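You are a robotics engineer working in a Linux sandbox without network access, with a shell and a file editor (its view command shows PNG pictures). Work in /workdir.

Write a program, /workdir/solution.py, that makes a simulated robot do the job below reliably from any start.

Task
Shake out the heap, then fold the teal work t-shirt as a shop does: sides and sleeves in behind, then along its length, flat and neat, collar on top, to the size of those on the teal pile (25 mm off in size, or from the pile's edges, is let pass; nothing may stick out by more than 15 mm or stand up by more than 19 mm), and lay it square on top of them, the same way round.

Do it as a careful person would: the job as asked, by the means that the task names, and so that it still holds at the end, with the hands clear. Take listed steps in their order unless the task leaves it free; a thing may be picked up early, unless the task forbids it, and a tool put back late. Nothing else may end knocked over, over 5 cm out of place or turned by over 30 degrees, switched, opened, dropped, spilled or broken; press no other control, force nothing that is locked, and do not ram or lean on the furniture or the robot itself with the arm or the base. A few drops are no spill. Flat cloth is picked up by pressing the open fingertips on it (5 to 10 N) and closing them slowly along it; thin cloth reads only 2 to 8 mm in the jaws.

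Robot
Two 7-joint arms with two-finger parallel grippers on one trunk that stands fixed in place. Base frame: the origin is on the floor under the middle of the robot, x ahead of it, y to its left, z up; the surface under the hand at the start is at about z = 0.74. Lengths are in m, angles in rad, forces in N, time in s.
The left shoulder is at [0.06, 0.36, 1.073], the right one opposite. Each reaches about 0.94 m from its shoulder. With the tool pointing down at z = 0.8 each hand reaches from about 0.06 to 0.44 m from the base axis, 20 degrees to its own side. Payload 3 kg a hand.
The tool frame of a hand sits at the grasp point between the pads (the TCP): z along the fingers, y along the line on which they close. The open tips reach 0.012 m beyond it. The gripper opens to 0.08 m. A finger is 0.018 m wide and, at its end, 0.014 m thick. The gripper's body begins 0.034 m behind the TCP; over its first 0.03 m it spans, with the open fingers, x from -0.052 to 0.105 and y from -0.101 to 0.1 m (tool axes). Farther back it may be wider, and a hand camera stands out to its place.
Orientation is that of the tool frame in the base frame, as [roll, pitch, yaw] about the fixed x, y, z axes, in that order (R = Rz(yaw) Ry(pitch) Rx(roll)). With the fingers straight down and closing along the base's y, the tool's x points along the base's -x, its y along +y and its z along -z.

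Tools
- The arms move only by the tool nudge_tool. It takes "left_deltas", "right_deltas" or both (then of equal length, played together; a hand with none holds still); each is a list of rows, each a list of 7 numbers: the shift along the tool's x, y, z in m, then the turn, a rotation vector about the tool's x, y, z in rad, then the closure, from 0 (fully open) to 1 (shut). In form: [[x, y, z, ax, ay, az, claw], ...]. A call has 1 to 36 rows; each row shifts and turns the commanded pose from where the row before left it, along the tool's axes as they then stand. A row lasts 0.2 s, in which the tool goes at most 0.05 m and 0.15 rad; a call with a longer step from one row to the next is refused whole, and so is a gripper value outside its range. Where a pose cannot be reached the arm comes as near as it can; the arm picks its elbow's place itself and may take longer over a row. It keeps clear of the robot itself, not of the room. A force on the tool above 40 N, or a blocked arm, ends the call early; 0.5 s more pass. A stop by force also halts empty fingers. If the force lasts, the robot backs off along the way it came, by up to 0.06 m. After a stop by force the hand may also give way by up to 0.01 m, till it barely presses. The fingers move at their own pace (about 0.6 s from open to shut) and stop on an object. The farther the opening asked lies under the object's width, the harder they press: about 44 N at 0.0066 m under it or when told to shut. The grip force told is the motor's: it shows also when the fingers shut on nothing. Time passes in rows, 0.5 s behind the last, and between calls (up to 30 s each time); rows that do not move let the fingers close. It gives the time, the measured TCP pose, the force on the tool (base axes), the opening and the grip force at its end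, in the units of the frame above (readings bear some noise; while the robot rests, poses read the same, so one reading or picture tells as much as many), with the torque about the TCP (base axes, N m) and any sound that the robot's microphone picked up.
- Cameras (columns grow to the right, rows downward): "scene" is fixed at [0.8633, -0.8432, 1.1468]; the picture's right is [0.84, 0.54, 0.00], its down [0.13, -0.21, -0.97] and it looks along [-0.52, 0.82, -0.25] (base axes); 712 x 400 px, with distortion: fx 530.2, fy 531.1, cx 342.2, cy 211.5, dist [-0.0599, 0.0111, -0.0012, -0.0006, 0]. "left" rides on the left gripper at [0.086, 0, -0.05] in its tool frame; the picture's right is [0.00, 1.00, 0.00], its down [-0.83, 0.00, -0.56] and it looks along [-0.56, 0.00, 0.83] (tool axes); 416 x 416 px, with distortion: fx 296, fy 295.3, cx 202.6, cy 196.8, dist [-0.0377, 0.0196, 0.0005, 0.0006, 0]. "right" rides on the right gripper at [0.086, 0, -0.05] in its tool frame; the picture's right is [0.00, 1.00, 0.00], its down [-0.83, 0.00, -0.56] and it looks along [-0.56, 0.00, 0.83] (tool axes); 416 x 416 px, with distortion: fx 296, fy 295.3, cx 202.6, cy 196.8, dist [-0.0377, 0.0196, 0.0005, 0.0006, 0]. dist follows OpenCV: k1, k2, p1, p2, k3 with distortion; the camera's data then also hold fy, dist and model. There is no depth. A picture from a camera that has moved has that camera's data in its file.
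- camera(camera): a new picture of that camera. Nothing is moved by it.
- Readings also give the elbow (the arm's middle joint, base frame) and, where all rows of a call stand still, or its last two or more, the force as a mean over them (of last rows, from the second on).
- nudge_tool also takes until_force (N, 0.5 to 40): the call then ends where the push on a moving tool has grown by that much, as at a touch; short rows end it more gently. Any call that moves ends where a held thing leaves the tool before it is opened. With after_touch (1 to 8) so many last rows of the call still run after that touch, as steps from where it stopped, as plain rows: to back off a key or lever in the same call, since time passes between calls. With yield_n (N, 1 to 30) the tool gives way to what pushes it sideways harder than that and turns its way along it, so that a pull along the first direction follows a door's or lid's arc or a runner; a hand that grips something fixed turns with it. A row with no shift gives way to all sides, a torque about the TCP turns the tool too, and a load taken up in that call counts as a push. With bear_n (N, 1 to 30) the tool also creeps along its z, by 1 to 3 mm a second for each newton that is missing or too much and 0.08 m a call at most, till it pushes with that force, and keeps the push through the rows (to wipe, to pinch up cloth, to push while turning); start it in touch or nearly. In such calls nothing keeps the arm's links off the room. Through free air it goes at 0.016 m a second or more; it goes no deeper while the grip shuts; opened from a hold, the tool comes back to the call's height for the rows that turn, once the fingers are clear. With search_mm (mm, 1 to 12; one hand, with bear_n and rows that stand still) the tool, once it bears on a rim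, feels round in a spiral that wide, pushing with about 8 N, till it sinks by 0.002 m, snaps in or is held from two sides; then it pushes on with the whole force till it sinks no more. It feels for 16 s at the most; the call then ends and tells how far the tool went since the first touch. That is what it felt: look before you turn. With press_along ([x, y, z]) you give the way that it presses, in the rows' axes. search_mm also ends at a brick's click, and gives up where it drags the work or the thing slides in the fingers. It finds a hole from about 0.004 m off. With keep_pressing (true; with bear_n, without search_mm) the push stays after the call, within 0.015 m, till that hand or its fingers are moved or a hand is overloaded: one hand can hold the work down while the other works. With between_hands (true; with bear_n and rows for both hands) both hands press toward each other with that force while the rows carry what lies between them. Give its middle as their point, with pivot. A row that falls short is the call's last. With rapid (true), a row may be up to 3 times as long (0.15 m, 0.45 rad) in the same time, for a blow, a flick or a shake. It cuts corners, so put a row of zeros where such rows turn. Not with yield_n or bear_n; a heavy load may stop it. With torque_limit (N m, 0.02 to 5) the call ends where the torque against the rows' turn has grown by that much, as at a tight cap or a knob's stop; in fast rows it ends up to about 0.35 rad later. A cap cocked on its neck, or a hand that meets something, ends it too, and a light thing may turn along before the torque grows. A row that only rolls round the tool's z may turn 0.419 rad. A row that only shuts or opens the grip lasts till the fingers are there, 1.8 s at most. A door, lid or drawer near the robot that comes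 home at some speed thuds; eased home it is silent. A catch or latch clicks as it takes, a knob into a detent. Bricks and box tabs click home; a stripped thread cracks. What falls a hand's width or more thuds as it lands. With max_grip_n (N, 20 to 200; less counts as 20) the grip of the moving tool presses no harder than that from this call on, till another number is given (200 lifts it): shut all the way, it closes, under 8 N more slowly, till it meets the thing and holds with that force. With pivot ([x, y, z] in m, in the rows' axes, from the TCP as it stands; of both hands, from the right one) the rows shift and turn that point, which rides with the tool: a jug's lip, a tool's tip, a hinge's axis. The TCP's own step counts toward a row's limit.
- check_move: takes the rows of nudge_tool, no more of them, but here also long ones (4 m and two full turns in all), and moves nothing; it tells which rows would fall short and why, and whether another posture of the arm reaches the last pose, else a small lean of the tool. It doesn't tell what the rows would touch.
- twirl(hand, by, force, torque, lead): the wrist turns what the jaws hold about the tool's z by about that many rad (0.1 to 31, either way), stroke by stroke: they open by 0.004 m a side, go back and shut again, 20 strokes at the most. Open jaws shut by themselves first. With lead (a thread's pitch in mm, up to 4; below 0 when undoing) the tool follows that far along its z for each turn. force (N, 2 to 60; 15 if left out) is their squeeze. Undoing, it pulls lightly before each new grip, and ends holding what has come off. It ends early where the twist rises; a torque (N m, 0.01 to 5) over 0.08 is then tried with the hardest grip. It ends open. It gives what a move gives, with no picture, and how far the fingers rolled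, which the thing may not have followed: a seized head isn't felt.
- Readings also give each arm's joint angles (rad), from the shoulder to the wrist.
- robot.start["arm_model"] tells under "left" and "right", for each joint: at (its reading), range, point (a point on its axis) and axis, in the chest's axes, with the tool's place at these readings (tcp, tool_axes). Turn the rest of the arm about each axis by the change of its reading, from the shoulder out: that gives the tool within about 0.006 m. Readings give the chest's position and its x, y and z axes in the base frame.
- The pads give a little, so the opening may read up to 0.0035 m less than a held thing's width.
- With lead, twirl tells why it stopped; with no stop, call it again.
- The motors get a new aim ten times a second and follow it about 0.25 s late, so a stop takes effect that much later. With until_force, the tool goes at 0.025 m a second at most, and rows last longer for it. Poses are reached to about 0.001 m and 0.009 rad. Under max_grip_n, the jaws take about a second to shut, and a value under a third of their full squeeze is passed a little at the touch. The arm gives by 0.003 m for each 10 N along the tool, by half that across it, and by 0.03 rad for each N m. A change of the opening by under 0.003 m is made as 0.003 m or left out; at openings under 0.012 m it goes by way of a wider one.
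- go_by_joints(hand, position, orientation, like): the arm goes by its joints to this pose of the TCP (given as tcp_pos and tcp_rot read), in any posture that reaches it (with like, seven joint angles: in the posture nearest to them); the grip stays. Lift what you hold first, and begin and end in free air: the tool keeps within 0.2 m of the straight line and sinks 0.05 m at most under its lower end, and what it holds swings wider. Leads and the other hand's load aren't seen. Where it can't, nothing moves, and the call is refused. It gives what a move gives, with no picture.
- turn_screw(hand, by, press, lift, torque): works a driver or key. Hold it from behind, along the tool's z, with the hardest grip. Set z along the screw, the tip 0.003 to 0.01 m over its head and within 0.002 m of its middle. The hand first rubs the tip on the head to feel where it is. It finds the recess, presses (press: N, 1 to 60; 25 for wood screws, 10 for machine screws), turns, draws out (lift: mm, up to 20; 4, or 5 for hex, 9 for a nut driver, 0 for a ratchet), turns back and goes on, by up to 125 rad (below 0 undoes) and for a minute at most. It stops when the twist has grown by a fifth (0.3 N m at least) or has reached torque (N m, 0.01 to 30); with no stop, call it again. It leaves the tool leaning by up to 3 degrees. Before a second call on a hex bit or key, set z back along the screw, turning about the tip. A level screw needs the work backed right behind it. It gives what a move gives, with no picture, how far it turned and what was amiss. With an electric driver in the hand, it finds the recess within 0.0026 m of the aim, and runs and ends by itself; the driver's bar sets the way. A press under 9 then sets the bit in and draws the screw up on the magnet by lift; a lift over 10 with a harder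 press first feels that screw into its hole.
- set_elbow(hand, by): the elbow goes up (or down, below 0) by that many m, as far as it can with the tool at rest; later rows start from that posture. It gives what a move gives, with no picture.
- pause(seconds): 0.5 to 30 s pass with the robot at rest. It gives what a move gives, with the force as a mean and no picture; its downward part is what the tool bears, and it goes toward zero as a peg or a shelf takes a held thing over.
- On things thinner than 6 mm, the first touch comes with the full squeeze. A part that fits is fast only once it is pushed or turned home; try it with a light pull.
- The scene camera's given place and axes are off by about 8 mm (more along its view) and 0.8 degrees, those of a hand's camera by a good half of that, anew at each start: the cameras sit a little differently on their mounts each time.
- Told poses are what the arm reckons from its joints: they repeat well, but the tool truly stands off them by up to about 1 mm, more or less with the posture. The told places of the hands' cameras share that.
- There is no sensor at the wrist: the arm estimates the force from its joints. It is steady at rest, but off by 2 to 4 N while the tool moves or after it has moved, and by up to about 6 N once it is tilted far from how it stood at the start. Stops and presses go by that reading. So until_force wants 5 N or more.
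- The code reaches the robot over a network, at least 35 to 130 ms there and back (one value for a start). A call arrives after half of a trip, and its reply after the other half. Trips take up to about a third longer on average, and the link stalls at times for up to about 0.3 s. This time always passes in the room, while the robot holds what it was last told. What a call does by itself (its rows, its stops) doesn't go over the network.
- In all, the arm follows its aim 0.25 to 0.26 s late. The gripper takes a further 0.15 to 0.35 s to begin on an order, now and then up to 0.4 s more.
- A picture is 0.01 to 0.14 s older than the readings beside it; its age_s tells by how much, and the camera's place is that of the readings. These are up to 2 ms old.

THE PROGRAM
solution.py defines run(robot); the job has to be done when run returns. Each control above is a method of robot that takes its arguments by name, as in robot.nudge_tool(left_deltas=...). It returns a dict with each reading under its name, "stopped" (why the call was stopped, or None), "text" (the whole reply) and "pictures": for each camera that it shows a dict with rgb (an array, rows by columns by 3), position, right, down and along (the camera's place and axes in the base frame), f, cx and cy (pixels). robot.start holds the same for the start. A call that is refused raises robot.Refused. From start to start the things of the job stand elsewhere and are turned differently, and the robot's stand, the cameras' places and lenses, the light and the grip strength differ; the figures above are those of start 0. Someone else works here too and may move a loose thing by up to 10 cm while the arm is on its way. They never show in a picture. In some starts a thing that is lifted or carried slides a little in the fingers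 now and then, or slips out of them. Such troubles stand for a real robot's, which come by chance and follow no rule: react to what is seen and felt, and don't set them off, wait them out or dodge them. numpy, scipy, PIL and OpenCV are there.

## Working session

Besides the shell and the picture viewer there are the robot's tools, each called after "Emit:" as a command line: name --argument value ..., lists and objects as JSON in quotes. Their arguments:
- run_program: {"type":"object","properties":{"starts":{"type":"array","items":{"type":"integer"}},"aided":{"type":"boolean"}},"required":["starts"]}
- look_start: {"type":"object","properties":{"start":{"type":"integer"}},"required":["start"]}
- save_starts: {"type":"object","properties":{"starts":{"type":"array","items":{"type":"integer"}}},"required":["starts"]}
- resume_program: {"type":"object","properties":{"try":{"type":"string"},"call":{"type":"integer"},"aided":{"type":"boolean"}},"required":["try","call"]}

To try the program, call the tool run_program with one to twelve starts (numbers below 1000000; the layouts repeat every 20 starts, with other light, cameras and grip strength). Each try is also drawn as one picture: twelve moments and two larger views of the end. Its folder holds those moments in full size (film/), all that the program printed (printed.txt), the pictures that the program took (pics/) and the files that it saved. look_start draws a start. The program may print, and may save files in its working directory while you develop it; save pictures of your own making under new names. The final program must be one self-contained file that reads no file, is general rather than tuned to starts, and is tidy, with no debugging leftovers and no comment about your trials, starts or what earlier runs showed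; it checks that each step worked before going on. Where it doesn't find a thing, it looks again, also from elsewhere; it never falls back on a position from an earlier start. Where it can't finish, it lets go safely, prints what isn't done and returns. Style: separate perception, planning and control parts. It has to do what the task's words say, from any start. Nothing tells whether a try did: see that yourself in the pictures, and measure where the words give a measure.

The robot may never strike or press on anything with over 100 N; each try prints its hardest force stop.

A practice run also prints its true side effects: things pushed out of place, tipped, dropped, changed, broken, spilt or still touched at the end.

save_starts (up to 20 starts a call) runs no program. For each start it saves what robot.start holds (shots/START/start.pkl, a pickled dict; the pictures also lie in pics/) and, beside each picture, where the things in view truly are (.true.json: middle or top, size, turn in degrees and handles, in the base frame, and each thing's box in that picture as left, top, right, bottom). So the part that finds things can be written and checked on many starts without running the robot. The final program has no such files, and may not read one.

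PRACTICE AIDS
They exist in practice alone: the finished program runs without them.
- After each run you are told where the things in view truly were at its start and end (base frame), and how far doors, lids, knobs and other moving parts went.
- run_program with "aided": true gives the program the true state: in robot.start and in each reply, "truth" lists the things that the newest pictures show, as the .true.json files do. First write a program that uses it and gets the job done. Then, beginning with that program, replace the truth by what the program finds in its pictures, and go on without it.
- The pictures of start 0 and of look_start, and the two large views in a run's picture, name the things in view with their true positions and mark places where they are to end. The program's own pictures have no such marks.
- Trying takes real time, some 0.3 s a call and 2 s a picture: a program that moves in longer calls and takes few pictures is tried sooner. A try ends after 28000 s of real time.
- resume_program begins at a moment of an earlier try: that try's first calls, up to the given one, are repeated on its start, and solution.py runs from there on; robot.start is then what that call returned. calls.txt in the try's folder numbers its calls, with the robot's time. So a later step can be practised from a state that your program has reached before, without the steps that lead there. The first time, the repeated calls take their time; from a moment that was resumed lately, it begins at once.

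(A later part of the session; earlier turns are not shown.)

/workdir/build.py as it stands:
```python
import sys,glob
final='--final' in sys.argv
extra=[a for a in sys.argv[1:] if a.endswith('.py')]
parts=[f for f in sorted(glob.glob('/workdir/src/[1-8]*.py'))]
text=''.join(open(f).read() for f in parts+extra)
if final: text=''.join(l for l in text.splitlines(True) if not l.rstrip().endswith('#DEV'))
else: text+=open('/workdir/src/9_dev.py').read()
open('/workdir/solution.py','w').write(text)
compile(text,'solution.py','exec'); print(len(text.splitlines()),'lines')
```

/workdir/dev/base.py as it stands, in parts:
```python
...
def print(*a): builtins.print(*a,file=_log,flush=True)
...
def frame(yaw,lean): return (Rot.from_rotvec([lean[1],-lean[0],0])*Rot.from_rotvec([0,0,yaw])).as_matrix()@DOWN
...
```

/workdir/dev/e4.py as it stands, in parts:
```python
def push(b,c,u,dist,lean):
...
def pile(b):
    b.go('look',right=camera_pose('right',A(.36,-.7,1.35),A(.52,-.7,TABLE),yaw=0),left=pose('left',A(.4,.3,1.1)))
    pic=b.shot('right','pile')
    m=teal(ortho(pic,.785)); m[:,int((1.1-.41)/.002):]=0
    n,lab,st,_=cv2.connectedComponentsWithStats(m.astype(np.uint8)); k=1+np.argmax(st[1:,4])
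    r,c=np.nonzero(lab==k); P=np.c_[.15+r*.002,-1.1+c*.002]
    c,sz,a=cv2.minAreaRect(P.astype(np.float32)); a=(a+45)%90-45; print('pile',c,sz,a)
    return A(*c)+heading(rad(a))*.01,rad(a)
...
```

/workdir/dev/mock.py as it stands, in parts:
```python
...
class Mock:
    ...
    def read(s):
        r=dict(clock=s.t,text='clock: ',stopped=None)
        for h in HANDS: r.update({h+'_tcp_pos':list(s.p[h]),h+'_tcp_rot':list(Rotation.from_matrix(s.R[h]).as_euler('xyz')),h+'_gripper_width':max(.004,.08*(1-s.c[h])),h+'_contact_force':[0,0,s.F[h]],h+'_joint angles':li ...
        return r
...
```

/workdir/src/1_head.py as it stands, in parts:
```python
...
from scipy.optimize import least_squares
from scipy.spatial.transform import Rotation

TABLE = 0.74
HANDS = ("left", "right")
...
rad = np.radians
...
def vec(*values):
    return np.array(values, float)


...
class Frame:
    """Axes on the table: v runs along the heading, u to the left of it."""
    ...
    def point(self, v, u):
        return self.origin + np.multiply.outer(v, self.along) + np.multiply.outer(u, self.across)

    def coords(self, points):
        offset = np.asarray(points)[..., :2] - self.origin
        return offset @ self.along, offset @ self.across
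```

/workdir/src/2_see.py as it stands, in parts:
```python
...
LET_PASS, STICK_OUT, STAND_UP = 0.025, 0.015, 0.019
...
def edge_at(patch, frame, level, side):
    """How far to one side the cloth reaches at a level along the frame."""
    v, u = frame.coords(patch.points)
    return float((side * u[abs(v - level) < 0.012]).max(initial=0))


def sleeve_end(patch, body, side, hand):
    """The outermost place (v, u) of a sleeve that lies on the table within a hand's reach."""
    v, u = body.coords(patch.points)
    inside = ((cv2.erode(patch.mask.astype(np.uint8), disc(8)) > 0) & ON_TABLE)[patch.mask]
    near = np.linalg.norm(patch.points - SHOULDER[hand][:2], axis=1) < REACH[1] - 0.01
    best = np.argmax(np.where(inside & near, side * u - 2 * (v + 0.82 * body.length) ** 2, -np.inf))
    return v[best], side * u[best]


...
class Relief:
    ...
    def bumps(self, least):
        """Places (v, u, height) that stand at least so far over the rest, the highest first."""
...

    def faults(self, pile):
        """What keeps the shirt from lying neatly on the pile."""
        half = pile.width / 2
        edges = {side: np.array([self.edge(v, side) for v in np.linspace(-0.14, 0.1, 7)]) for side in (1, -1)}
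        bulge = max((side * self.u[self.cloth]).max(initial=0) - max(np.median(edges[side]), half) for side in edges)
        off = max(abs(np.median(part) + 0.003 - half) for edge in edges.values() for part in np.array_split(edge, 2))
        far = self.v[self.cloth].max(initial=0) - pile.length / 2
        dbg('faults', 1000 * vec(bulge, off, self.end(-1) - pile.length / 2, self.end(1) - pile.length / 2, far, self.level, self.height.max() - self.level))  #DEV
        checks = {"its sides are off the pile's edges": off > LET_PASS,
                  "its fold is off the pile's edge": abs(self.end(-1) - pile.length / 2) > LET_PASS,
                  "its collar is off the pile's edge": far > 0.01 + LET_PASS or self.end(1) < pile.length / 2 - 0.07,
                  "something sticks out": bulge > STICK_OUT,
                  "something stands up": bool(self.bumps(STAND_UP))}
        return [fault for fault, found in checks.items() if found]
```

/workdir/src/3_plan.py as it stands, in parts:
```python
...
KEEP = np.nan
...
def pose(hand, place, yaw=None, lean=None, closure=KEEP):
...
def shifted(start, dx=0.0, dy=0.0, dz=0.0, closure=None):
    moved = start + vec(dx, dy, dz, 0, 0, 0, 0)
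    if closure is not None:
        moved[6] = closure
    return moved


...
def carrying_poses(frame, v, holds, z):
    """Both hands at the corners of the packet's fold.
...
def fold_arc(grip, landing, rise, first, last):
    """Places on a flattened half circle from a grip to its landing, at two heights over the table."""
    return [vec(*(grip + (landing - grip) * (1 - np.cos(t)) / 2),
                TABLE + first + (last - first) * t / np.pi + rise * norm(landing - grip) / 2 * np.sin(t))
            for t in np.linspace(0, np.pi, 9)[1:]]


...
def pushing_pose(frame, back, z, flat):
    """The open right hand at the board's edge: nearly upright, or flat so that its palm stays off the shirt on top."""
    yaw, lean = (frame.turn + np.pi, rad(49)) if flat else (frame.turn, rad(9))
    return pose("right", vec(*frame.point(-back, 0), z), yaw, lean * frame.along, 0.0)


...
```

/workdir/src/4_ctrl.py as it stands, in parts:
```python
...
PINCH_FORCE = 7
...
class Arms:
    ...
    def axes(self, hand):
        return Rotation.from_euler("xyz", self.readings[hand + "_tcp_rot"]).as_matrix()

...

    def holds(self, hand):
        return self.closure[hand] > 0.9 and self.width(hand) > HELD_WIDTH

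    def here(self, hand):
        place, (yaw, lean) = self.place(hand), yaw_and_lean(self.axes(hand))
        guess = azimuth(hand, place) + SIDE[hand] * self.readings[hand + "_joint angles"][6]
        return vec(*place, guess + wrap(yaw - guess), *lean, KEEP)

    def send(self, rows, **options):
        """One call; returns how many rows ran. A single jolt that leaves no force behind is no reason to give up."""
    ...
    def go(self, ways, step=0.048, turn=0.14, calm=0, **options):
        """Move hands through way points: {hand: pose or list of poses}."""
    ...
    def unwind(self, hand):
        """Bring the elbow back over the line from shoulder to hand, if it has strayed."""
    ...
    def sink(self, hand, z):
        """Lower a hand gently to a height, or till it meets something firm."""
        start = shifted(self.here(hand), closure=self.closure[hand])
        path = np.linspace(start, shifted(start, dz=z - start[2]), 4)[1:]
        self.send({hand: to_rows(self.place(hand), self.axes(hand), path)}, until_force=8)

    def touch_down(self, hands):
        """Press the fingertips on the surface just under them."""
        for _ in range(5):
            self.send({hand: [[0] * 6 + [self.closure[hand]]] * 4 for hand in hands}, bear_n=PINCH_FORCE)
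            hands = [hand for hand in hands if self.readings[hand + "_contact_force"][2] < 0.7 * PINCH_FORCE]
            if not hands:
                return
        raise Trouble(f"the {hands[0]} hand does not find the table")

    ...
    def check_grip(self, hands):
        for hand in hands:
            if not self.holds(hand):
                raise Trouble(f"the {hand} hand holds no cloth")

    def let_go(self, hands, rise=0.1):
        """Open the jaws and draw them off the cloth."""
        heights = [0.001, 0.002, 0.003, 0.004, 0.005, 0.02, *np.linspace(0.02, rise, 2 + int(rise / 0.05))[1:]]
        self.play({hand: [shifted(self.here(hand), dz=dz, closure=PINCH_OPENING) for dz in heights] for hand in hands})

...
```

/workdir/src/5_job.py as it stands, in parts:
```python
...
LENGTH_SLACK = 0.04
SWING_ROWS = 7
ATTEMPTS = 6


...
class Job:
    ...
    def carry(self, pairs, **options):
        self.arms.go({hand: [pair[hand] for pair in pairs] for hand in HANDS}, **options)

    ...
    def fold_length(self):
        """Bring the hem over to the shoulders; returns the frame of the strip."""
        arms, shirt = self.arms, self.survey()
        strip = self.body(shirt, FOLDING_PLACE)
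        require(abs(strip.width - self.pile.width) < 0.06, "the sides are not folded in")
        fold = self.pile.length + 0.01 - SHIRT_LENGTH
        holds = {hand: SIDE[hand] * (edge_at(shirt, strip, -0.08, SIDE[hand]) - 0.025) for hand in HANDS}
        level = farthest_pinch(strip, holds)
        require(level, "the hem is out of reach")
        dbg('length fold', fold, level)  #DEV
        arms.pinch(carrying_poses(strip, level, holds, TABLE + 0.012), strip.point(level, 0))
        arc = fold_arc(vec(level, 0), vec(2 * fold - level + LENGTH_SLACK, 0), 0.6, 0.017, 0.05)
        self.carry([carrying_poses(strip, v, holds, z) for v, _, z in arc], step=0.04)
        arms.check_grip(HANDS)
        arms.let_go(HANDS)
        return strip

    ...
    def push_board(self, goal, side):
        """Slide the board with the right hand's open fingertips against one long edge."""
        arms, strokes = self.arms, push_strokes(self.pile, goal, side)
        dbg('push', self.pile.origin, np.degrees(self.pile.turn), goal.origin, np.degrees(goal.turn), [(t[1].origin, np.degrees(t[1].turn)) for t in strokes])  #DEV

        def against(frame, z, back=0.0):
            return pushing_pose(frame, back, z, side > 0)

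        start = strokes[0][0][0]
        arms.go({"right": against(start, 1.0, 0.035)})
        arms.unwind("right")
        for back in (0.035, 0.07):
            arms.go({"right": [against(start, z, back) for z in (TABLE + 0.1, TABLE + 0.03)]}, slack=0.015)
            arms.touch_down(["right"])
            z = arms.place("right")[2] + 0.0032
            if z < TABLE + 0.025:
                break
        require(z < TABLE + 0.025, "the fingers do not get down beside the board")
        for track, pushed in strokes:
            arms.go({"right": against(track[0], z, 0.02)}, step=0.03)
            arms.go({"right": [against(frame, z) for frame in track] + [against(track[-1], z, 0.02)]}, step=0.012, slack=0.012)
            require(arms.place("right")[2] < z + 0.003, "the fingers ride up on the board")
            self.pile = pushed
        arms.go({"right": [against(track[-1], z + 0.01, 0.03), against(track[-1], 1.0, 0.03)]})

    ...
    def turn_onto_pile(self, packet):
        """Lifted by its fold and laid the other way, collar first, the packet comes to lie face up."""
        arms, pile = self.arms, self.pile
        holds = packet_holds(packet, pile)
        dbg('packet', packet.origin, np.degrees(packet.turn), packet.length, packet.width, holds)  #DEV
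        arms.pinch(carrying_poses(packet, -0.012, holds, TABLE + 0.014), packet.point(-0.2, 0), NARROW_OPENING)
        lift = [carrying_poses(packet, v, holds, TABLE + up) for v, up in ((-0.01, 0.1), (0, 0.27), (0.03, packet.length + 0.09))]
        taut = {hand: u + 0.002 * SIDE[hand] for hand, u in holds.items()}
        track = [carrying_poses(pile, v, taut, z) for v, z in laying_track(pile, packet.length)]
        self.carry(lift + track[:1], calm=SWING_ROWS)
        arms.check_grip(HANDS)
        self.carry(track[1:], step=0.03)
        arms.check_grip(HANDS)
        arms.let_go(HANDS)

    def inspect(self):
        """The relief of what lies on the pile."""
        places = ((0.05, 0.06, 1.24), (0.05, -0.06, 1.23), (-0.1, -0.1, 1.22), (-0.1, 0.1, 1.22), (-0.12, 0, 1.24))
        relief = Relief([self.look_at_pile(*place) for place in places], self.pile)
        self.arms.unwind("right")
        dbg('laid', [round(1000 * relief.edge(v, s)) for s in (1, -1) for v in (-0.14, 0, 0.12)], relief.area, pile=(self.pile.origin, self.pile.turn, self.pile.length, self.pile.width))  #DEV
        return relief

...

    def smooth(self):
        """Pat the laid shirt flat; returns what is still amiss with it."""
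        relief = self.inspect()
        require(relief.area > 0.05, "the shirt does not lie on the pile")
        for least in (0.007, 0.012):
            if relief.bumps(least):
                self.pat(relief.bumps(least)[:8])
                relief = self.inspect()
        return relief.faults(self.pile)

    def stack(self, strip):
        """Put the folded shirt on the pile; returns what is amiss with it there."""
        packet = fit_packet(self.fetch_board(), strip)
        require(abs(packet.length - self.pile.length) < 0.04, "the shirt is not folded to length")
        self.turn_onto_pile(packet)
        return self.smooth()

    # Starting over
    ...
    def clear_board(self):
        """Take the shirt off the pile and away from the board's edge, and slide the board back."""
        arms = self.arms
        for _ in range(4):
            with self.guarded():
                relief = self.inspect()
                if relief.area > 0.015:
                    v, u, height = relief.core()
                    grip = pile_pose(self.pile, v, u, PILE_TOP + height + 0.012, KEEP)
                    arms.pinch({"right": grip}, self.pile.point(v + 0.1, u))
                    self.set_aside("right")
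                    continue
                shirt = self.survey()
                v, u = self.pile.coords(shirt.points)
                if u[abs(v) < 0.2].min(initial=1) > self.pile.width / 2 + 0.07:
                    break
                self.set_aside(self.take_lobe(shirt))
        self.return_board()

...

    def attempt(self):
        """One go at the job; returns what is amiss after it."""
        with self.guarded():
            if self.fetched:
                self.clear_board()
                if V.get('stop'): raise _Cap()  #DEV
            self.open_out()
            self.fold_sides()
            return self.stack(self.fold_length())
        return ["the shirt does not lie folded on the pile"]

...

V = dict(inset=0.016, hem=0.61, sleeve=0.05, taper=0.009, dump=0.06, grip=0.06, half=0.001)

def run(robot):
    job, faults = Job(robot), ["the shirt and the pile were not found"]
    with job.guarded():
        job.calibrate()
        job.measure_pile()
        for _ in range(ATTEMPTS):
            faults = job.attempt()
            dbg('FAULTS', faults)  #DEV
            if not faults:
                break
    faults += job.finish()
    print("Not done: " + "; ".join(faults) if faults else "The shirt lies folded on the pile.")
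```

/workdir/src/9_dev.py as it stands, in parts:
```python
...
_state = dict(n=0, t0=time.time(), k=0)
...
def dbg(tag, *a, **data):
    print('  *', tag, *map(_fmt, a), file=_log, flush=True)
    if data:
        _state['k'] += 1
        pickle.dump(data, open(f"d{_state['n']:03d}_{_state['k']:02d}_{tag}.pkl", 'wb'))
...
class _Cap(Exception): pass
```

```bash
cd /workdir; python3 - <<'E'
import re
def sub(f,a,b,n=1):
    s=open(f).read(); assert s.count(a)>=1,(f,a); assert n!=1 or s.count(a)==1,(f,a,s.count(a)); open(f,'w').write(s.replace(a,b))
J,C,P,S='src/5_job.py','src/4_ctrl.py','src/3_plan.py','src/2_see.py'
# 1 withdraw
sub(J,'''        self.carry(track[1:], step=0.03)
        arms.check_grip(HANDS)
        arms.let_go(HANDS)
''','''        self.carry(track[1:], step=0.03)
        arms.check_grip(HANDS)
        arms.let_go(HANDS)

    def withdraw(self):
        """Take the hands from over the pile; the right one first, since its elbow may bar the left arm's way."""
        arms = self.arms
        arms.go({"right": [shifted(arms.here("right"), 0.1, -0.03, 0.08), pose("right", vec(0.55, -0.62, 1.1))]}, slack=1)
        arms.go({"left": pose("left", vec(0.4, 0.1, 1.25))}, slack=1)
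        arms.unwind("right")
''')
sub(J,'''        self.turn_onto_pile(packet)
        return self.smooth()''','''        self.turn_onto_pile(packet)
        self.withdraw()
        return self.smooth(share)''')
sub(J,'def stack(self, strip):','def stack(self, strip, share):')
sub(J,'def smooth(self):','def smooth(self, share):')
sub(J,'return relief.faults(self.pile)','return relief.faults(self.pile, share)')
sub(J,'''    def attempt(self):
        """One go at the job; returns what is amiss after it."""''','''    def attempt(self, share):
        """One go at the job; returns what is amiss after it, by that share of the tolerances."""''')
sub(J,'return self.stack(self.fold_length())','return self.stack(self.fold_length(), share)')
sub(J,'''        for _ in range(ATTEMPTS):
            faults = job.attempt()''','''        for share in TOLERANCE_SHARES:
            faults = job.attempt(share)''')
sub(J,'ATTEMPTS = 6\n','TOLERANCE_SHARES = (0.8, 0.8, 0.8, 0.9, 0.9, 1, 1, 1)\n')
sub(S,'''    def faults(self, pile):
        """What keeps the shirt from lying neatly on the pile."""
        half = pile.width / 2''','''    def faults(self, pile, share=1):
        """What keeps the shirt from lying neatly on the pile, within a share of the tolerances."""
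        half, let_pass = pile.width / 2, share * LET_PASS''')
sub(S,'off > LET_PASS,','off > let_pass,')
sub(S,'pile.length / 2) > LET_PASS,','pile.length / 2) > let_pass,')
sub(S,'far > 0.01 + LET_PASS','far > 0.01 + let_pass')
sub(S,'bulge > STICK_OUT','bulge > share * STICK_OUT')
sub(S,'self.bumps(STAND_UP)','self.bumps(share * STAND_UP)')
# 2 touch_down
sub(C,'''        for _ in range(5):
            self.send({hand: [[0] * 6 + [self.closure[hand]]] * 4 for hand in hands}, bear_n=PINCH_FORCE)
            hands = [hand for hand in hands if self.readings[hand + "_contact_force"][2] < 0.7 * PINCH_FORCE]''','''        for _ in range(8):
            self.send({hand: [[0] * 6 + [self.closure[hand]]] * 4 for hand in hands}, bear_n=PINCH_FORCE)
            hands = [hand for hand in hands if self.push(hand) < 0.7 * PINCH_FORCE]''')
sub(C,'''    def holds(self, hand):''','''    def push(self, hand):
        """How hard a hand presses along its fingers."""
        return -float(self.readings[hand + "_contact_force"] @ self.axes(hand)[:, 2])

    def holds(self, hand):''')
sub(J,'''            arms.go({"right": [against(start, z, back) for z in (TABLE + 0.1, TABLE + 0.03)]}, slack=0.015)
''','''            arms.go({"right": [against(start, z, back) for z in (TABLE + 0.1, TABLE + 0.04)]}, slack=0.015)
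            arms.sink("right", TABLE + 0.018)
''')
sub(J,'PILE_TOP + height + 0.012, KEEP)','PILE_TOP + 0.6 * height + 0.008, KEEP)')
# 3 push
sub(J,'''            arms.go({"right": [against(frame, z) for frame in track] + [against(track[-1], z, 0.02)]}, step=0.012, slack=0.012)''',
'''            approach = [against(track[0], z, back) for back in np.arange(0.016, 0, -0.004)]
            arms.go({"right": approach + [against(frame, z) for frame in track] + [against(track[-1], z, 0.02)]}, step=0.012, slack=0.012)''')
# 4 upper half
sub(S,'''def sleeve_end(''','''def upper_half(patch, strip):
    """The strip's frame, set on the middle line of the half that will lie on top."""
    levels = np.arange(-0.575, -0.29, 0.025)
    middles = [(edge_at(patch, strip, v, 1) - edge_at(patch, strip, v, -1)) / 2 for v in levels]
    slope, offset = theilslopes(middles, levels, method="joint")[:2]
    return Frame(strip.point(0, offset), strip.turn + np.arctan(slope))


def sleeve_end(''')
sub('src/1_head.py','from scipy.spatial.transform import Rotation\n','from scipy.spatial.transform import Rotation\nfrom scipy.stats import theilslopes\n')
sub(J,'''        arc = fold_arc(vec(level, 0), vec(2 * fold - level + LENGTH_SLACK, 0), 0.6, 0.017, 0.05)
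        self.carry([carrying_poses(strip, v, holds, z) for v, _, z in arc], step=0.04)
        arms.check_grip(HANDS)
        arms.let_go(HANDS)
        return strip''','''        upper = upper_half(shirt, strip)
        landing = vec(*strip.coords(upper.point(2 * fold - level + LENGTH_SLACK, 0)))
        dbg('landing', landing, np.degrees(upper.turn - strip.turn))  #DEV
        self.carry([carrying_poses(strip, v, {hand: holds[hand] + u for hand in HANDS}, z)
                    for v, u, z in fold_arc(vec(level, 0), landing, 0.6, 0.017, 0.05)], step=0.04)
        arms.check_grip(HANDS)
        arms.let_go(HANDS)
        return upper''')
sub(J,'returns the frame of the strip."""','returns the frame of the shoulders\' half."""')
sub(J,"V = dict(inset=0.016, hem=0.61, sleeve=0.05, taper=0.009, dump=0.06, grip=0.06, half=0.001)","V = dict(inset=0.016, hem=0.61, sleeve=0.066, taper=0.015, dump=0.07, grip=0.06, half=0.001, deep=0.016)")
sub(J,"carrying_poses(packet, -0.012, holds","carrying_poses(packet, -V['deep'], holds")
E
python3 -c "import scipy;print(scipy.__version__)"; for s in 82 89 93 94 85; do echo == $s; grep -E "\* (push|returned)|push_board" -A1 runs/038_start$s/log.txt | grep -v "^--" | cut -c1-170 | tail -22; done 2>&1 | head -90
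```

```text
1.16.1
== 82
#189 unwind<push_board t=415.4 real=2965  
    r p=[ 0.456 -0.244  1.   ] F=[2.5, 0.9, -0.3] w=0.0795 q=[-0.2, -0.2, 0.7, 2.5, -0.7, 1.2, -0.8]
#190 push_board<return_board t=417.2 real=2967  
    r p=[ 0.455 -0.245  0.769] F=[1.9, -1.1, -0.7] w=0.0795 q=[-0.0, 0.6, 0.6, 2.4, -1.3, 1.2, -0.2]
#191 touch_down<push_board t=418.6 real=2968  
    r p=[ 0.457 -0.256  0.761] F=[1.8, 0.2, 0.2] w=0.0795 q=[-0.0, 0.6, 0.6, 2.4, -1.3, 1.2, -0.2]
#192 touch_down<push_board t=420.0 real=2969  
    r p=[ 0.46  -0.263  0.755] F=[2.5, 0.8, -1.3] w=0.0795 q=[-0.1, 0.6, 0.5, 2.4, -1.3, 1.2, -0.2]
#193 touch_down<push_board t=421.4 real=2970  
    r p=[ 0.46  -0.263  0.755] F=[0.6, 3.3, 6.2] w=0.0795 q=[-0.1, 0.6, 0.5, 2.4, -1.3, 1.2, -0.2]
#194 push_board<return_board t=422.3 real=2971  
    r p=[ 0.459 -0.261  0.756] F=[3.0, -0.2, 0.1] w=0.0795 q=[-0.0, 0.6, 0.5, 2.4, -1.3, 1.2, -0.2]
#195 push_board<return_board t=426.9 real=2978  
    r p=[ 0.505 -0.404  0.757] F=[1.3, -1.6, -0.9] w=0.0795 q=[-0.2, 0.6, 0.4, 2.3, -1.5, 1.1, -0.3]
#196 push_board<return_board t=427.8 real=2979  
    r p=[ 0.53  -0.401  0.758] F=[0.9, -1.0, -0.9] w=0.0795 q=[-0.2, 0.6, 0.4, 2.3, -1.4, 1.1, -0.4]
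#197 push_board<return_board t=432.4 real=2985  
    r p=[ 0.573 -0.559  0.758] F=[2.9, -0.4, -1.1] w=0.0795 q=[-0.4, 0.7, 0.2, 2.1, -1.4, 1.0, -0.5]
#198 push_board<return_board t=434.2 real=2987  
    r p=[ 0.574 -0.549  1.   ] F=[2.5, 0.3, -0.2] w=0.0795 q=[-0.4, 0.1, 0.3, 2.2, -1.0, 1.1, -0.9]
  * returned [ 1.672 10.841] 0.556
  * CAP
== 89
#197 push_board<return_board t=435.8 real=3013  
    r p=[ 0.479 -0.257  0.77 ] F=[-2.1, -3.0, 2.9] w=0.08 q=[-0.1, 0.6, 0.6, 2.3, -1.3, 1.2, -0.3]
#198 touch_down<push_board t=437.3 real=3014  
    r p=[ 0.481 -0.263  0.765] F=[-0.9, -0.3, 3.7] w=0.08 q=[-0.1, 0.6, 0.6, 2.3, -1.3, 1.2, -0.3]
#199 touch_down<push_board t=438.7 real=3016  
    r p=[ 0.482 -0.267  0.761] F=[-0.7, -0.5, 2.0] w=0.08 q=[-0.1, 0.6, 0.6, 2.3, -1.3, 1.2, -0.3]
#200 touch_down<push_board t=440.1 real=3017  
    r p=[ 0.483 -0.271  0.758] F=[-0.9, 0.5, 1.6] w=0.08 q=[-0.1, 0.6, 0.5, 2.3, -1.3, 1.2, -0.2]
#201 touch_down<push_board t=441.6 real=3018  
    r p=[ 0.484 -0.275  0.755] F=[-3.2, -0.4, 6.4] w=0.08 q=[-0.1, 0.6, 0.5, 2.3, -1.4, 1.2, -0.2]
#202 push_board<return_board t=442.4 real=3019  
    r p=[ 0.484 -0.271  0.757] F=[-1.1, -2.3, 3.5] w=0.08 q=[-0.1, 0.6, 0.5, 2.3, -1.3, 1.2, -0.2]
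#203 push_board<return_board t=447.1 real=3025  
    r p=[ 0.544 -0.419  0.758] F=[-0.3, -2.4, 1.8] w=0.08 q=[-0.3, 0.6, 0.4, 2.2, -1.4, 1.1, -0.4]
#204 push_board<return_board t=448.3 real=3026  
    r p=[ 0.48  -0.418  0.758] F=[-0.7, 0.4, 0.8] w=0.08 q=[-0.3, 0.5, 0.4, 2.4, -1.4, 1.1, -0.3]
#205 push_board<return_board t=452.9 real=3032  
    r p=[ 0.468 -0.563  0.757] F=[-0.1, -4.3, 1.4] w=0.08 q=[-0.5, 0.5, 0.2, 2.4, -1.8, 0.9, -0.3]
#206 push_board<return_board t=454.8 real=3033  
    r p=[ 0.469 -0.553  0.999] F=[-1.2, -1.1, 1.4] w=0.08 q=[-0.5, -0.2, 0.2, 2.6, -1.2, 0.8, -1.0]
  * returned [1.119 7.224] 0.879
  * CAP
== 93
#163 unwind<push_board t=377.0 real=2838  
    r p=[ 0.438 -0.274  0.999] F=[-0.1, -0.8, -1.0] w=0.0799 q=[-0.1, -0.3, 0.7, 2.6, -0.7, 1.2, -0.9]
#164 push_board<return_board t=378.7 real=2840  
    r p=[ 0.436 -0.275  0.77 ] F=[-1.0, -0.5, -1.2] w=0.0799 q=[-0.1, 0.5, 0.6, 2.5, -1.3, 1.2, -0.2]
#165 touch_down<push_board t=380.0 real=2842  
    r p=[ 0.439 -0.284  0.762] F=[-1.6, -0.7, -2.3] w=0.0799 q=[-0.1, 0.5, 0.6, 2.5, -1.4, 1.2, -0.2]
#166 touch_down<push_board t=381.4 real=2843  
    r p=[ 0.44  -0.293  0.755] F=[-0.7, 2.4, 1.6] w=0.0799 q=[-0.1, 0.6, 0.5, 2.5, -1.4, 1.2, -0.2]
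#167 touch_down<push_board t=382.7 real=2845  
    r p=[ 0.44  -0.293  0.755] F=[-0.2, 4.5, 5.0] w=0.0799 q=[-0.1, 0.6, 0.5, 2.5, -1.4, 1.2, -0.2]
#168 push_board<return_board t=383.5 real=2846  
    r p=[ 0.441 -0.292  0.755] F=[1.1, -0.2, -1.6] w=0.0799 q=[-0.1, 0.6, 0.5, 2.5, -1.4, 1.2, -0.2]
#169 push_board<return_board t=387.2 real=2853  
    r p=[ 0.464 -0.393  0.757] F=[-0.8, -1.9, -1.9] w=0.0799 q=[-0.2, 0.5, 0.4, 2.5, -1.6, 1.0, -0.2]
#170 push_board<return_board t=389.3 real=2854  
    r p=[ 0.573 -0.365  0.758] F=[-0.3, -1.6, -1.7] w=0.0799 q=[-0.2, 0.7, 0.4, 2.2, -1.5, 1.1, -0.4]
#171 push_board<return_board t=393.8 real=2862  
    r p=[ 0.64  -0.499  0.758] F=[0.2, -0.6, -2.7] w=0.0799 q=[-0.3, 0.8, 0.3, 1.9, -1.3, 1.1, -0.6]
#172 push_board<return_board t=395.6 real=2863  
    r p=[ 0.641 -0.488  1.   ] F=[-0.3, -1.1, -2.7] w=0.0799 q=[-0.4, 0.3, 0.4, 2.0, -1.1, 1.3, -0.9]
  * returned [4.688 9.962] -0.845
  * CAP
== 94
#183 push_board<return_board t=398.4 real=2924  
    r p=[ 0.508 -0.248  1.001] F=[-0.3, -0.3, -1.7] w=0.08 q=[-0.2, 0.0, 0.7, 2.3, -0.9, 1.3, -0.8]
#184 unwind<push_board t=400.3 real=2925  
    r p=[ 0.508 -0.248  1.001] F=[-0.4, -0.3, -1.7] w=0.08 q=[-0.2, -0.0, 0.7, 2.3, -0.9, 1.3, -0.8]
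#185 push_board<return_board t=402.8 real=2927  
    r p=[ 0.508 -0.248  0.77 ] F=[0.4, -0.4, -2.4] w=0.08 q=[-0.1, 0.6, 0.5, 2.2, -1.3, 1.2, -0.3]
#186 touch_down<push_board t=404.1 real=2929  
    r p=[ 0.511 -0.258  0.761] F=[-1.3, -0.1, -1.1] w=0.08 q=[-0.1, 0.7, 0.5, 2.2, -1.3, 1.2, -0.3]
#187 touch_down<push_board t=405.5 real=2930  
    r p=[ 0.513 -0.266  0.755] F=[-2.6, 1.7, 5.1] w=0.0797 q=[-0.1, 0.7, 0.5, 2.2, -1.3, 1.2, -0.3]
#188 push_board<return_board t=406.3 real=2931  
    r p=[ 0.512 -0.264  0.756] F=[-0.5, 1.3, -2.2] w=0.08 q=[-0.1, 0.7, 0.5, 2.2, -1.3, 1.2, -0.3]
#189 push_board<return_board t=410.0 real=2937  
    r p=[ 0.566 -0.394  0.757] F=[-0.4, -1.0, -0.8] w=0.08 q=[-0.2, 0.7, 0.4, 2.1, -1.3, 1.1, -0.4]
#190 push_board<return_board t=411.0 real=2938  
    r p=[ 0.621 -0.391  0.757] F=[-1.3, -0.2, -1.8] w=0.08 q=[-0.2, 0.8, 0.4, 1.9, -1.3, 1.2, -0.5]
#191 push_board<return_board t=415.5 real=2946  
    r p=[ 0.658 -0.562  0.759] F=[-1.9, -0.5, -1.8] w=0.08 q=[-0.4, 0.9, 0.3, 1.6, -1.2, 1.2, -0.6]
#192 push_board<return_board t=417.3 real=2947  
    r p=[ 0.663 -0.55   1.   ] F=[-0.5, 0.1, -2.0] w=0.08 q=[-0.4, 0.5, 0.4, 1.7, -1.0, 1.4, -0.9]
```

```bash
cd /workdir; python3 - <<'E'
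def sub(f,a,b,n=1):
    s=open(f).read(); assert s.count(a)==1,(f,a,s.count(a)); open(f,'w').write(s.replace(a,b))
sub('src/3_plan.py','''    yaw, lean = (frame.turn + np.pi, rad(49)) if flat else (frame.turn, rad(9))
    return pose("right", vec(*frame.point(-back, 0), z), yaw, lean * frame.along, 0.0)''','''    yaw, lean, lead = (frame.turn + np.pi, rad(49), 0.008) if flat else (frame.turn, rad(9), 0.0)
    return pose("right", vec(*frame.point(lead - back, 0), z), yaw, lean * frame.along, 0.0)''')
sub('src/5_job.py',"                if V.get('stop'): raise _Cap()  #DEV\n","")
E
cat > dev/v39.py <<'E'
def vary(rng):
    _state['cap'] = 1300
E
python3 build.py dev/v39.py; cat dev/mock.py | head -70; timeout 500 python3 dev/mock.py runs/038_start82 2>&1 | tail -20; grep -E "TROUBLE|FAULTS|landing|SHORT" /tmp/mock/log.txt | head
```

```text
1435 lines
# mock.py RUNDIR: dry run of solution.py on stored pictures, with kinematics
import sys,os,glob,pickle,tempfile
RUN=os.path.abspath(sys.argv[1])
exec(open('/workdir/dev/ik.py').read())
class Refused(Exception): pass
class Mock:
    Refused=Refused
    def __init__(s):
        s.q={h:np.array(AM[h]['at'],float) for h in HANDS}; s.p={};s.R={};s.c={h:0 for h in HANDS}; s.t=0; s.F={h:0 for h in HANDS}
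        for h in HANDS: s.p[h],s.R[h]=fk(h,s.q[h])[:2]
        s.used={}; s.start=dict(s.read(),pictures={})
    def read(s):
        r=dict(clock=s.t,text='clock: ',stopped=None)
        for h in HANDS: r.update({h+'_tcp_pos':list(s.p[h]),h+'_tcp_rot':list(Rotation.from_matrix(s.R[h]).as_euler('xyz')),h+'_gripper_width':max(.004,.08*(1-s.c[h])),h+'_contact_force':[0,0,s.F[h]],h+'_joint angles':list(s.q[h])})
        return r
    def nudge_tool(s,left_deltas=None,right_deltas=None,**o):
        n=0
        for h,rows in (('left',left_deltas),('right',right_deltas)):
            if rows is None: continue
            assert 1<=len(rows)<=36 and n in (0,len(rows)); n=len(rows); worst=0
            for r in rows:
                r=np.array(r); assert norm(r[:3])<=.05*(3 if o.get('rapid') else 1) and 0<=r[6]<=1
                s.p[h]=s.p[h]+s.R[h]@r[:3]; s.R[h]=s.R[h]@Rotation.from_rotvec(r[3:6]).as_matrix(); s.c[h]=r[6]
                y,l=yaw_and_lean(s.R[h]); s.q[h],e=ik(h,vec(*s.p[h],y,*l),s.q[h]); worst=max(worst,e)
            if worst>.004:
                f=sys._getframe(1); nm=[]
                while f and len(nm)<7: nm.append(f.f_code.co_name); f=f.f_back
                print('IK',h,round(worst,3),s.p[h],s.q[h],nm[3:])
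            s.F[h]=7 if 'bear_n' in o else 0
            if 'bear_n' in o and s.p[h][2]<.78: s.p[h][2]=.753
        s.t+=.2*n+.6; return s.read()
    def go_by_joints(s,hand,position,orientation,like):
        y,l=yaw_and_lean(s.R[hand]); s.q[hand],e=ik(hand,vec(*s.p[hand],y,*l),like); s.t+=2; return s.read()
    def camera(s,camera):
        f=sys._getframe(1)
        while f.f_code.co_name in ('call','look','<listcomp>','<dictcomp>','camera'): f=f.f_back
        name=f.f_code.co_name
        if name=='look_at_pile':
            f=f.f_back
            while f.f_code.co_name=='<listcomp>': f=f.f_back
            alt=f.f_code.co_name
            if alt=='inspect' and not glob.glob(f'{RUN}/p*_inspect_*'): alt='dev_stereo'
            if glob.glob(f'{RUN}/p*_{alt}_{camera}.pkl'): name=alt
        key=(name,camera)
        fs=sorted(glob.glob(f'{RUN}/p*_{name}_{camera}.pkl')) or sorted(glob.glob(f'{RUN}/p*_survey_right.pkl'))[:1]
        k=s.used.get(key,0); s.used[key]=k+1
        pass
        if name in ('dev_stereo','inspect'): k%=len(fs)
        return dict(s.read(),pictures={camera:pickle.load(open(fs[min(k,len(fs)-1)],'rb'))})
os.makedirs('/tmp/mock',exist_ok=True); os.chdir('/tmp/mock'); [os.remove(f) for f in glob.glob('*')]
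G={}; exec(compile(open('/workdir/solution.py').read(),'solution.py','exec'),G); m=Mock(); G['run'](m); print('clock',m.t)
Setback: the right hand does not find the table
Setback: the right hand does not find the table
Setback: the right hand does not find the table
Setback: the shirt does not open
Setback: the shirt does not open
Setback: the shirt does not open
clock 1302.7999999999993
  * landing [-0.51   0.007] -2.172
  * FAULTS [something sticks out]
  * TROUBLE the right hand does not find the table
  * TROUBLE the right hand does not find the table
  * TROUBLE the right hand does not find the table
  * TROUBLE the shirt does not open
  * FAULTS [the shirt does not lie folded on the pile]
  * TROUBLE the shirt does not open
  * FAULTS [the shirt does not lie folded on the pile]
  * TROUBLE the shirt does not open
```

```bash
cd /workdir; python3 - <<'E'
def sub(f,a,b,n=1):
    s=open(f).read(); assert s.count(a)==1,(f,a,s.count(a)); open(f,'w').write(s.replace(a,b))
sub('src/4_ctrl.py','''        """How hard a hand presses along its fingers."""
        return -float(self.readings[hand + "_contact_force"] @ self.axes(hand)[:, 2])''','''        """How hard a hand presses, straight down or along its fingers."""
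        force = np.array(self.readings[hand + "_contact_force"], float)
        return max(force[2], -force @ self.axes(hand)[:, 2])''')
E
python3 build.py dev/v39.py; timeout 500 python3 dev/mock.py runs/038_start85 2>&1 | tail -20; grep -E "TROUBLE|FAULTS|landing|SHORT|returned" /tmp/mock/log.txt | head
```

```text
1436 lines
The shirt lies folded on the pile.
clock 304.79999999999984
  * landing [-0.508  0.004] -1.191
  * FAULTS []
  * returned [0.301 3.983] 3.351
```

Emit:
run_program --starts '[100,101,102,103,104,105,106,107,108,109,110,111]' --aided false

```text
start 100: the program ran to its end; ended at 397 s after 172 calls; force stops 0; side effects: none; picture: runs/039_start100/film.png
truly, at the start (base frame, m): teal work t-shirt middle [0.519, -0.235, 0.781], its own corners (two of the hem, then the upper outer ends) [[0.424, -0.248, 0.749], [0.527, -0.213, 0.741], [0.433, -0.342, 0.748], [0.444, -0.171, 0.741]], the middle of its top edge [0.625, -0.27, 0.744], 12% lying open; folded teal t-shirt middle [0.501, -0.737, 0.778], turned -94.0 degrees; folded teal t-shirt middle [0.505, -0.751, 0.758], turned -97.0 degrees; laundry board middle [0.501, -0.743, 0.744], turned -95.0 degrees
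truly, at the end (base frame, m): teal work t-shirt middle [0.485, -0.73, 0.799], its own corners (two of the hem, then the upper outer ends) [[0.649, -0.646, 0.804], [0.602, -0.834, 0.797], [0.574, -0.833, 0.801], [0.581, -0.718, 0.798]], the middle of its top edge [0.665, -0.738, 0.79], 30% lying open
The shirt lies folded on the pile.

start 101: the program ran to its end; ended at 853 s after 388 calls; force stops 0; side effects: none; picture: runs/039_start101/film.png
truly, at the start (base frame, m): teal work t-shirt middle [0.531, -0.265, 0.781], its own corners (two of the hem, then the upper outer ends) [[0.626, -0.252, 0.749], [0.523, -0.287, 0.741], [0.617, -0.158, 0.748], [0.606, -0.329, 0.741]], the middle of its top edge [0.425, -0.231, 0.744], 12% lying open
truly, at the end (base frame, m): teal work t-shirt middle [0.511, -0.737, 0.801], its own corners (two of the hem, then the upper outer ends) [[0.649, -0.641, 0.802], [0.642, -0.786, 0.798], [0.622, -0.828, 0.802], [0.584, -0.701, 0.805]], the middle of its top edge [0.693, -0.704, 0.79], 29% lying open
Setback: stopped in row 16 (left hand): the arm was blocked (arm near the other arm); the commanded pose is now the measured one
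Setback: stopped in row 2 (left hand): the arm was blocked (arm near the other arm); the commanded pose is now the measured one
Setback: stopped in row 2 (left hand): the arm was blocked (arm near the other arm); the commanded pose is now the measured one
Setback: stopped in row 1 (left hand): the arm was blocked (arm near the other arm); the commanded pose is now the measured one
Setback: stopped in row 1 (left hand): the arm was blocked (arm near the other arm); the commanded pose is now the measured one
Setback: the left hand did not get to its place
Setback: the left hand did not get to its place
Setback: the left hand did not get to its place
Setback: the left hand did not get to its place
Setback: the left hand did not get to its place
Setback: the left hand did not get to its place
Setback: the left hand did not get to its place
Not done: the shirt does not lie folded on the pile

start 102: the program ran to its end; ended at 408 s after 185 calls; force stops 0; side effects: none; picture: runs/039_start102/film.png
truly, at the start (base frame, m): teal work t-shirt middle [0.519, -0.235, 0.781], its own corners (two of the hem, then the upper outer ends) [[0.424, -0.248, 0.749], [0.527, -0.213, 0.741], [0.433, -0.342, 0.748], [0.444, -0.171, 0.741]], the middle of its top edge [0.625, -0.269, 0.744], 12% lying open
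truly, at the end (base frame, m): teal work t-shirt middle [0.501, -0.743, 0.801], its own corners (two of the hem, then the upper outer ends) [[0.647, -0.665, 0.794], [0.61, -0.838, 0.796], [0.603, -0.842, 0.797], [0.591, -0.725, 0.802]], the middle of its top edge [0.686, -0.742, 0.79], 30% lying open
The shirt lies folded on the pile.

start 103: the program ran to its end; ended at 394 s after 169 calls; force stops 0; side effects: none; picture: runs/039_start103/film.png
truly, at the start (base frame, m): teal work t-shirt middle [0.519, -0.235, 0.781], its own corners (two of the hem, then the upper outer ends) [[0.424, -0.248, 0.749], [0.527, -0.213, 0.741], [0.433, -0.342, 0.748], [0.444, -0.171, 0.741]], the middle of its top edge [0.625, -0.27, 0.744], 12% lying open; folded teal t-shirt middle [0.507, -0.689, 0.778], turned -103.0 degrees; folded teal t-shirt middle [0.509, -0.694, 0.758], turned -105.0 degrees; laundry board middle [0.506, -0.694, 0.744], turned -104.0 degrees
truly, at the end (base frame, m): teal work t-shirt middle [0.487, -0.676, 0.8], its own corners (two of the hem, then the upper outer ends) [[0.639, -0.653, 0.793], [0.59, -0.795, 0.798], [0.559, -0.786, 0.798], [0.597, -0.655, 0.802]], the middle of its top edge [0.665, -0.722, 0.79], 29% lying open
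The shirt lies folded on the pile.

start 104: the program ran to its end; ended at 392 s after 164 calls; force stops 0; side effects: none; picture: runs/039_start104/film.png
truly, at the start (base frame, m): teal work t-shirt middle [0.531, -0.265, 0.781], its own corners (two of the hem, then the upper outer ends) [[0.626, -0.252, 0.749], [0.523, -0.287, 0.741], [0.617, -0.158, 0.748], [0.606, -0.329, 0.741]], the middle of its top edge [0.425, -0.231, 0.744], 12% lying open; folded teal t-shirt middle [0.514, -0.659, 0.778], turned -92.0 degrees; folded teal t-shirt middle [0.519, -0.67, 0.758], turned -95.0 degrees; laundry board middle [0.513, -0.665, 0.744], turned -93.0 degrees
truly, at the end (base frame, m): teal work t-shirt middle [0.499, -0.656, 0.8], its own corners (two of the hem, then the upper outer ends) [[0.637, -0.608, 0.798], [0.619, -0.732, 0.799], [0.587, -0.707, 0.797], [0.598, -0.604, 0.798]], the middle of its top edge [0.684, -0.674, 0.79], 29% lying open
The shirt lies folded on the pile.

start 105: the program ran to its end; ended at 392 s after 170 calls; force stops 0; side effects: none; picture: runs/039_start105/film.png
truly, at the start (base frame, m): teal work t-shirt middle [0.531, -0.265, 0.781], its own corners (two of the hem, then the upper outer ends) [[0.626, -0.253, 0.749], [0.523, -0.287, 0.741], [0.617, -0.158, 0.748], [0.606, -0.33, 0.741]], the middle of its top edge [0.425, -0.231, 0.744], 12% lying open; folded teal t-shirt middle [0.503, -0.654, 0.778], turned -76.0 degrees; folded teal t-shirt middle [0.508, -0.656, 0.758], turned -79.0 degrees; laundry board middle [0.505, -0.659, 0.744], turned -78.0 degrees
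truly, at the end (base frame, m): teal work t-shirt middle [0.5, -0.649, 0.8], its own corners (two of the hem, then the upper outer ends) [[0.596, -0.521, 0.793], [0.65, -0.705, 0.793], [0.616, -0.684, 0.796], [0.578, -0.565, 0.809]], the middle of its top edge [0.685, -0.609, 0.79], 29% lying open
The shirt lies folded on the pile.

start 106: the program ran to its end; ended at 820 s after 363 calls; force stops 1, the hardest at 40 N; side effects: none; picture: runs/039_start106/film.png
truly, at the start (base frame, m): teal work t-shirt middle [0.531, -0.265, 0.781], its own corners (two of the hem, then the upper outer ends) [[0.626, -0.252, 0.749], [0.523, -0.287, 0.741], [0.617, -0.158, 0.748], [0.606, -0.329, 0.741]], the middle of its top edge [0.425, -0.231, 0.744], 12% lying open
truly, at the end (base frame, m): teal work t-shirt middle [0.496, -0.71, 0.8], its own corners (two of the hem, then the upper outer ends) [[0.617, -0.594, 0.795], [0.65, -0.74, 0.796], [0.594, -0.766, 0.798], [0.586, -0.668, 0.797]], the middle of its top edge [0.674, -0.681, 0.79], 28% lying open
Setback: the left hand did not get to its place
The shirt lies folded on the pile.

start 107: the program ran to its end; ended at 946 s after 401 calls; force stops 1, the hardest at 40 N; side effects: none; picture: runs/039_start107/film.png
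truly, at the start (base frame, m): teal work t-shirt middle [0.531, -0.265, 0.781], its own corners (two of the hem, then the upper outer ends) [[0.626, -0.252, 0.749], [0.523, -0.287, 0.741], [0.617, -0.158, 0.748], [0.606, -0.329, 0.741]], the middle of its top edge [0.425, -0.231, 0.744], 12% lying open; folded teal t-shirt middle [0.475, -0.669, 0.778], turned -88.0 degrees; folded teal t-shirt middle [0.481, -0.676, 0.758], turned -91.0 degrees; laundry board middle [0.475, -0.675, 0.744], turned -90.0 degrees
truly, at the end (base frame, m): teal work t-shirt middle [0.464, -0.665, 0.8], its own corners (two of the hem, then the upper outer ends) [[0.607, -0.728, 0.795], [0.604, -0.594, 0.793], [0.556, -0.592, 0.809], [0.527, -0.747, 0.798]], the middle of its top edge [0.658, -0.654, 0.791], 29% lying open
Setback: the right hand cannot get at the shirt's tip
The shirt lies folded on the pile.

start 108: the program ran to its end; ended at 518 s after 266 calls; force stops 0; side effects: none; picture: runs/039_start108/film.png
truly, at the start (base frame, m): teal work t-shirt middle [0.531, -0.265, 0.781], its own corners (two of the hem, then the upper outer ends) [[0.626, -0.253, 0.749], [0.523, -0.287, 0.741], [0.617, -0.158, 0.748], [0.606, -0.33, 0.741]], the middle of its top edge [0.425, -0.231, 0.744], 12% lying open; folded teal t-shirt middle [0.491, -0.651, 0.778], turned -91.0 degrees; folded teal t-shirt middle [0.497, -0.661, 0.758], turned -93.0 degrees; laundry board middle [0.491, -0.656, 0.744], turned -92.0 degrees
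truly, at the end (base frame, m): teal work t-shirt middle [0.528, 0.004, 0.773], its own corners (two of the hem, then the upper outer ends) [[0.534, -0.112, 0.749], [0.608, -0.066, 0.755], [0.64, 0.025, 0.751], [0.485, 0.021, 0.741]], the middle of its top edge [0.53, 0.124, 0.754], 18% lying open
Setback: the left hand did not get to its place
Setback: stopped in row 1 (left hand): the arm was blocked (arm near the other arm); the commanded pose is now the measured one
Setback: the right hand did not get to its place
Setback: the right hand did not get to its place
Setback: the right hand did not get to its place
Setback: the right hand did not get to its place
Setback: the right hand did not get to its place
Setback: the right hand did not get to its place
Not done: the shirt does not lie folded on the pile

start 109: the program ran to its end; ended at 1053 s after 443 calls; force stops 2, the hardest at 40 N; side effects: none; picture: runs/039_start109/film.png
truly, at the start (base frame, m): teal work t-shirt middle [0.531, -0.265, 0.781], its own corners (two of the hem, then the upper outer ends) [[0.626, -0.252, 0.749], [0.523, -0.287, 0.741], [0.617, -0.158, 0.748], [0.606, -0.329, 0.741]], the middle of its top edge [0.425, -0.231, 0.744], 12% lying open
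truly, at the end (base frame, m): teal work t-shirt middle [0.491, -0.738, 0.801], its own corners (two of the hem, then the upper outer ends) [[0.63, -0.621, 0.796], [0.63, -0.779, 0.795], [0.586, -0.781, 0.807], [0.581, -0.674, 0.8]], the middle of its top edge [0.672, -0.745, 0.79], 28% lying open
The shirt lies folded on the pile.

start 110: the program ran to its end; ended at 406 s after 173 calls; force stops 0; side effects: none; picture: runs/039_start110/film.png
truly, at the start (base frame, m): teal work t-shirt middle [0.531, -0.265, 0.781], its own corners (two of the hem, then the upper outer ends) [[0.626, -0.252, 0.749], [0.523, -0.287, 0.741], [0.617, -0.158, 0.748], [0.606, -0.329, 0.741]], the middle of its top edge [0.425, -0.231, 0.744], 12% lying open; folded teal t-shirt middle [0.477, -0.681, 0.778], turned -89.0 degrees; folded teal t-shirt middle [0.483, -0.688, 0.758], turned -91.0 degrees; laundry board middle [0.477, -0.686, 0.744], turned -90.0 degrees
truly, at the end (base frame, m): teal work t-shirt middle [0.463, -0.681, 0.799], its own corners (two of the hem, then the upper outer ends) [[0.609, -0.607, 0.793], [0.587, -0.748, 0.795], [0.56, -0.788, 0.8], [0.555, -0.678, 0.793]], the middle of its top edge [0.647, -0.672, 0.79], 30% lying open
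The shirt lies folded on the pile.

start 111: the program ran to its end; ended at 413 s after 170 calls; force stops 0; side effects: none; picture: runs/039_start111/film.png
truly, at the start (base frame, m): teal work t-shirt middle [0.519, -0.235, 0.781], its own corners (two of the hem, then the upper outer ends) [[0.424, -0.248, 0.749], [0.527, -0.213, 0.741], [0.433, -0.342, 0.748], [0.444, -0.171, 0.741]], the middle of its top edge [0.625, -0.269, 0.744], 12% lying open; folded teal t-shirt middle [0.489, -0.74, 0.778], turned -83.0 degrees; folded teal t-shirt middle [0.494, -0.74, 0.758], turned -86.0 degrees; laundry board middle [0.49, -0.745, 0.744], turned -84.0 degrees
truly, at the end (base frame, m): teal work t-shirt middle [0.477, -0.744, 0.8], its own corners (two of the hem, then the upper outer ends) [[0.618, -0.637, 0.794], [0.601, -0.806, 0.794], [0.589, -0.816, 0.799], [0.545, -0.723, 0.801]], the middle of its top edge [0.661, -0.702, 0.79], 30% lying open
The shirt lies folded on the pile.
```

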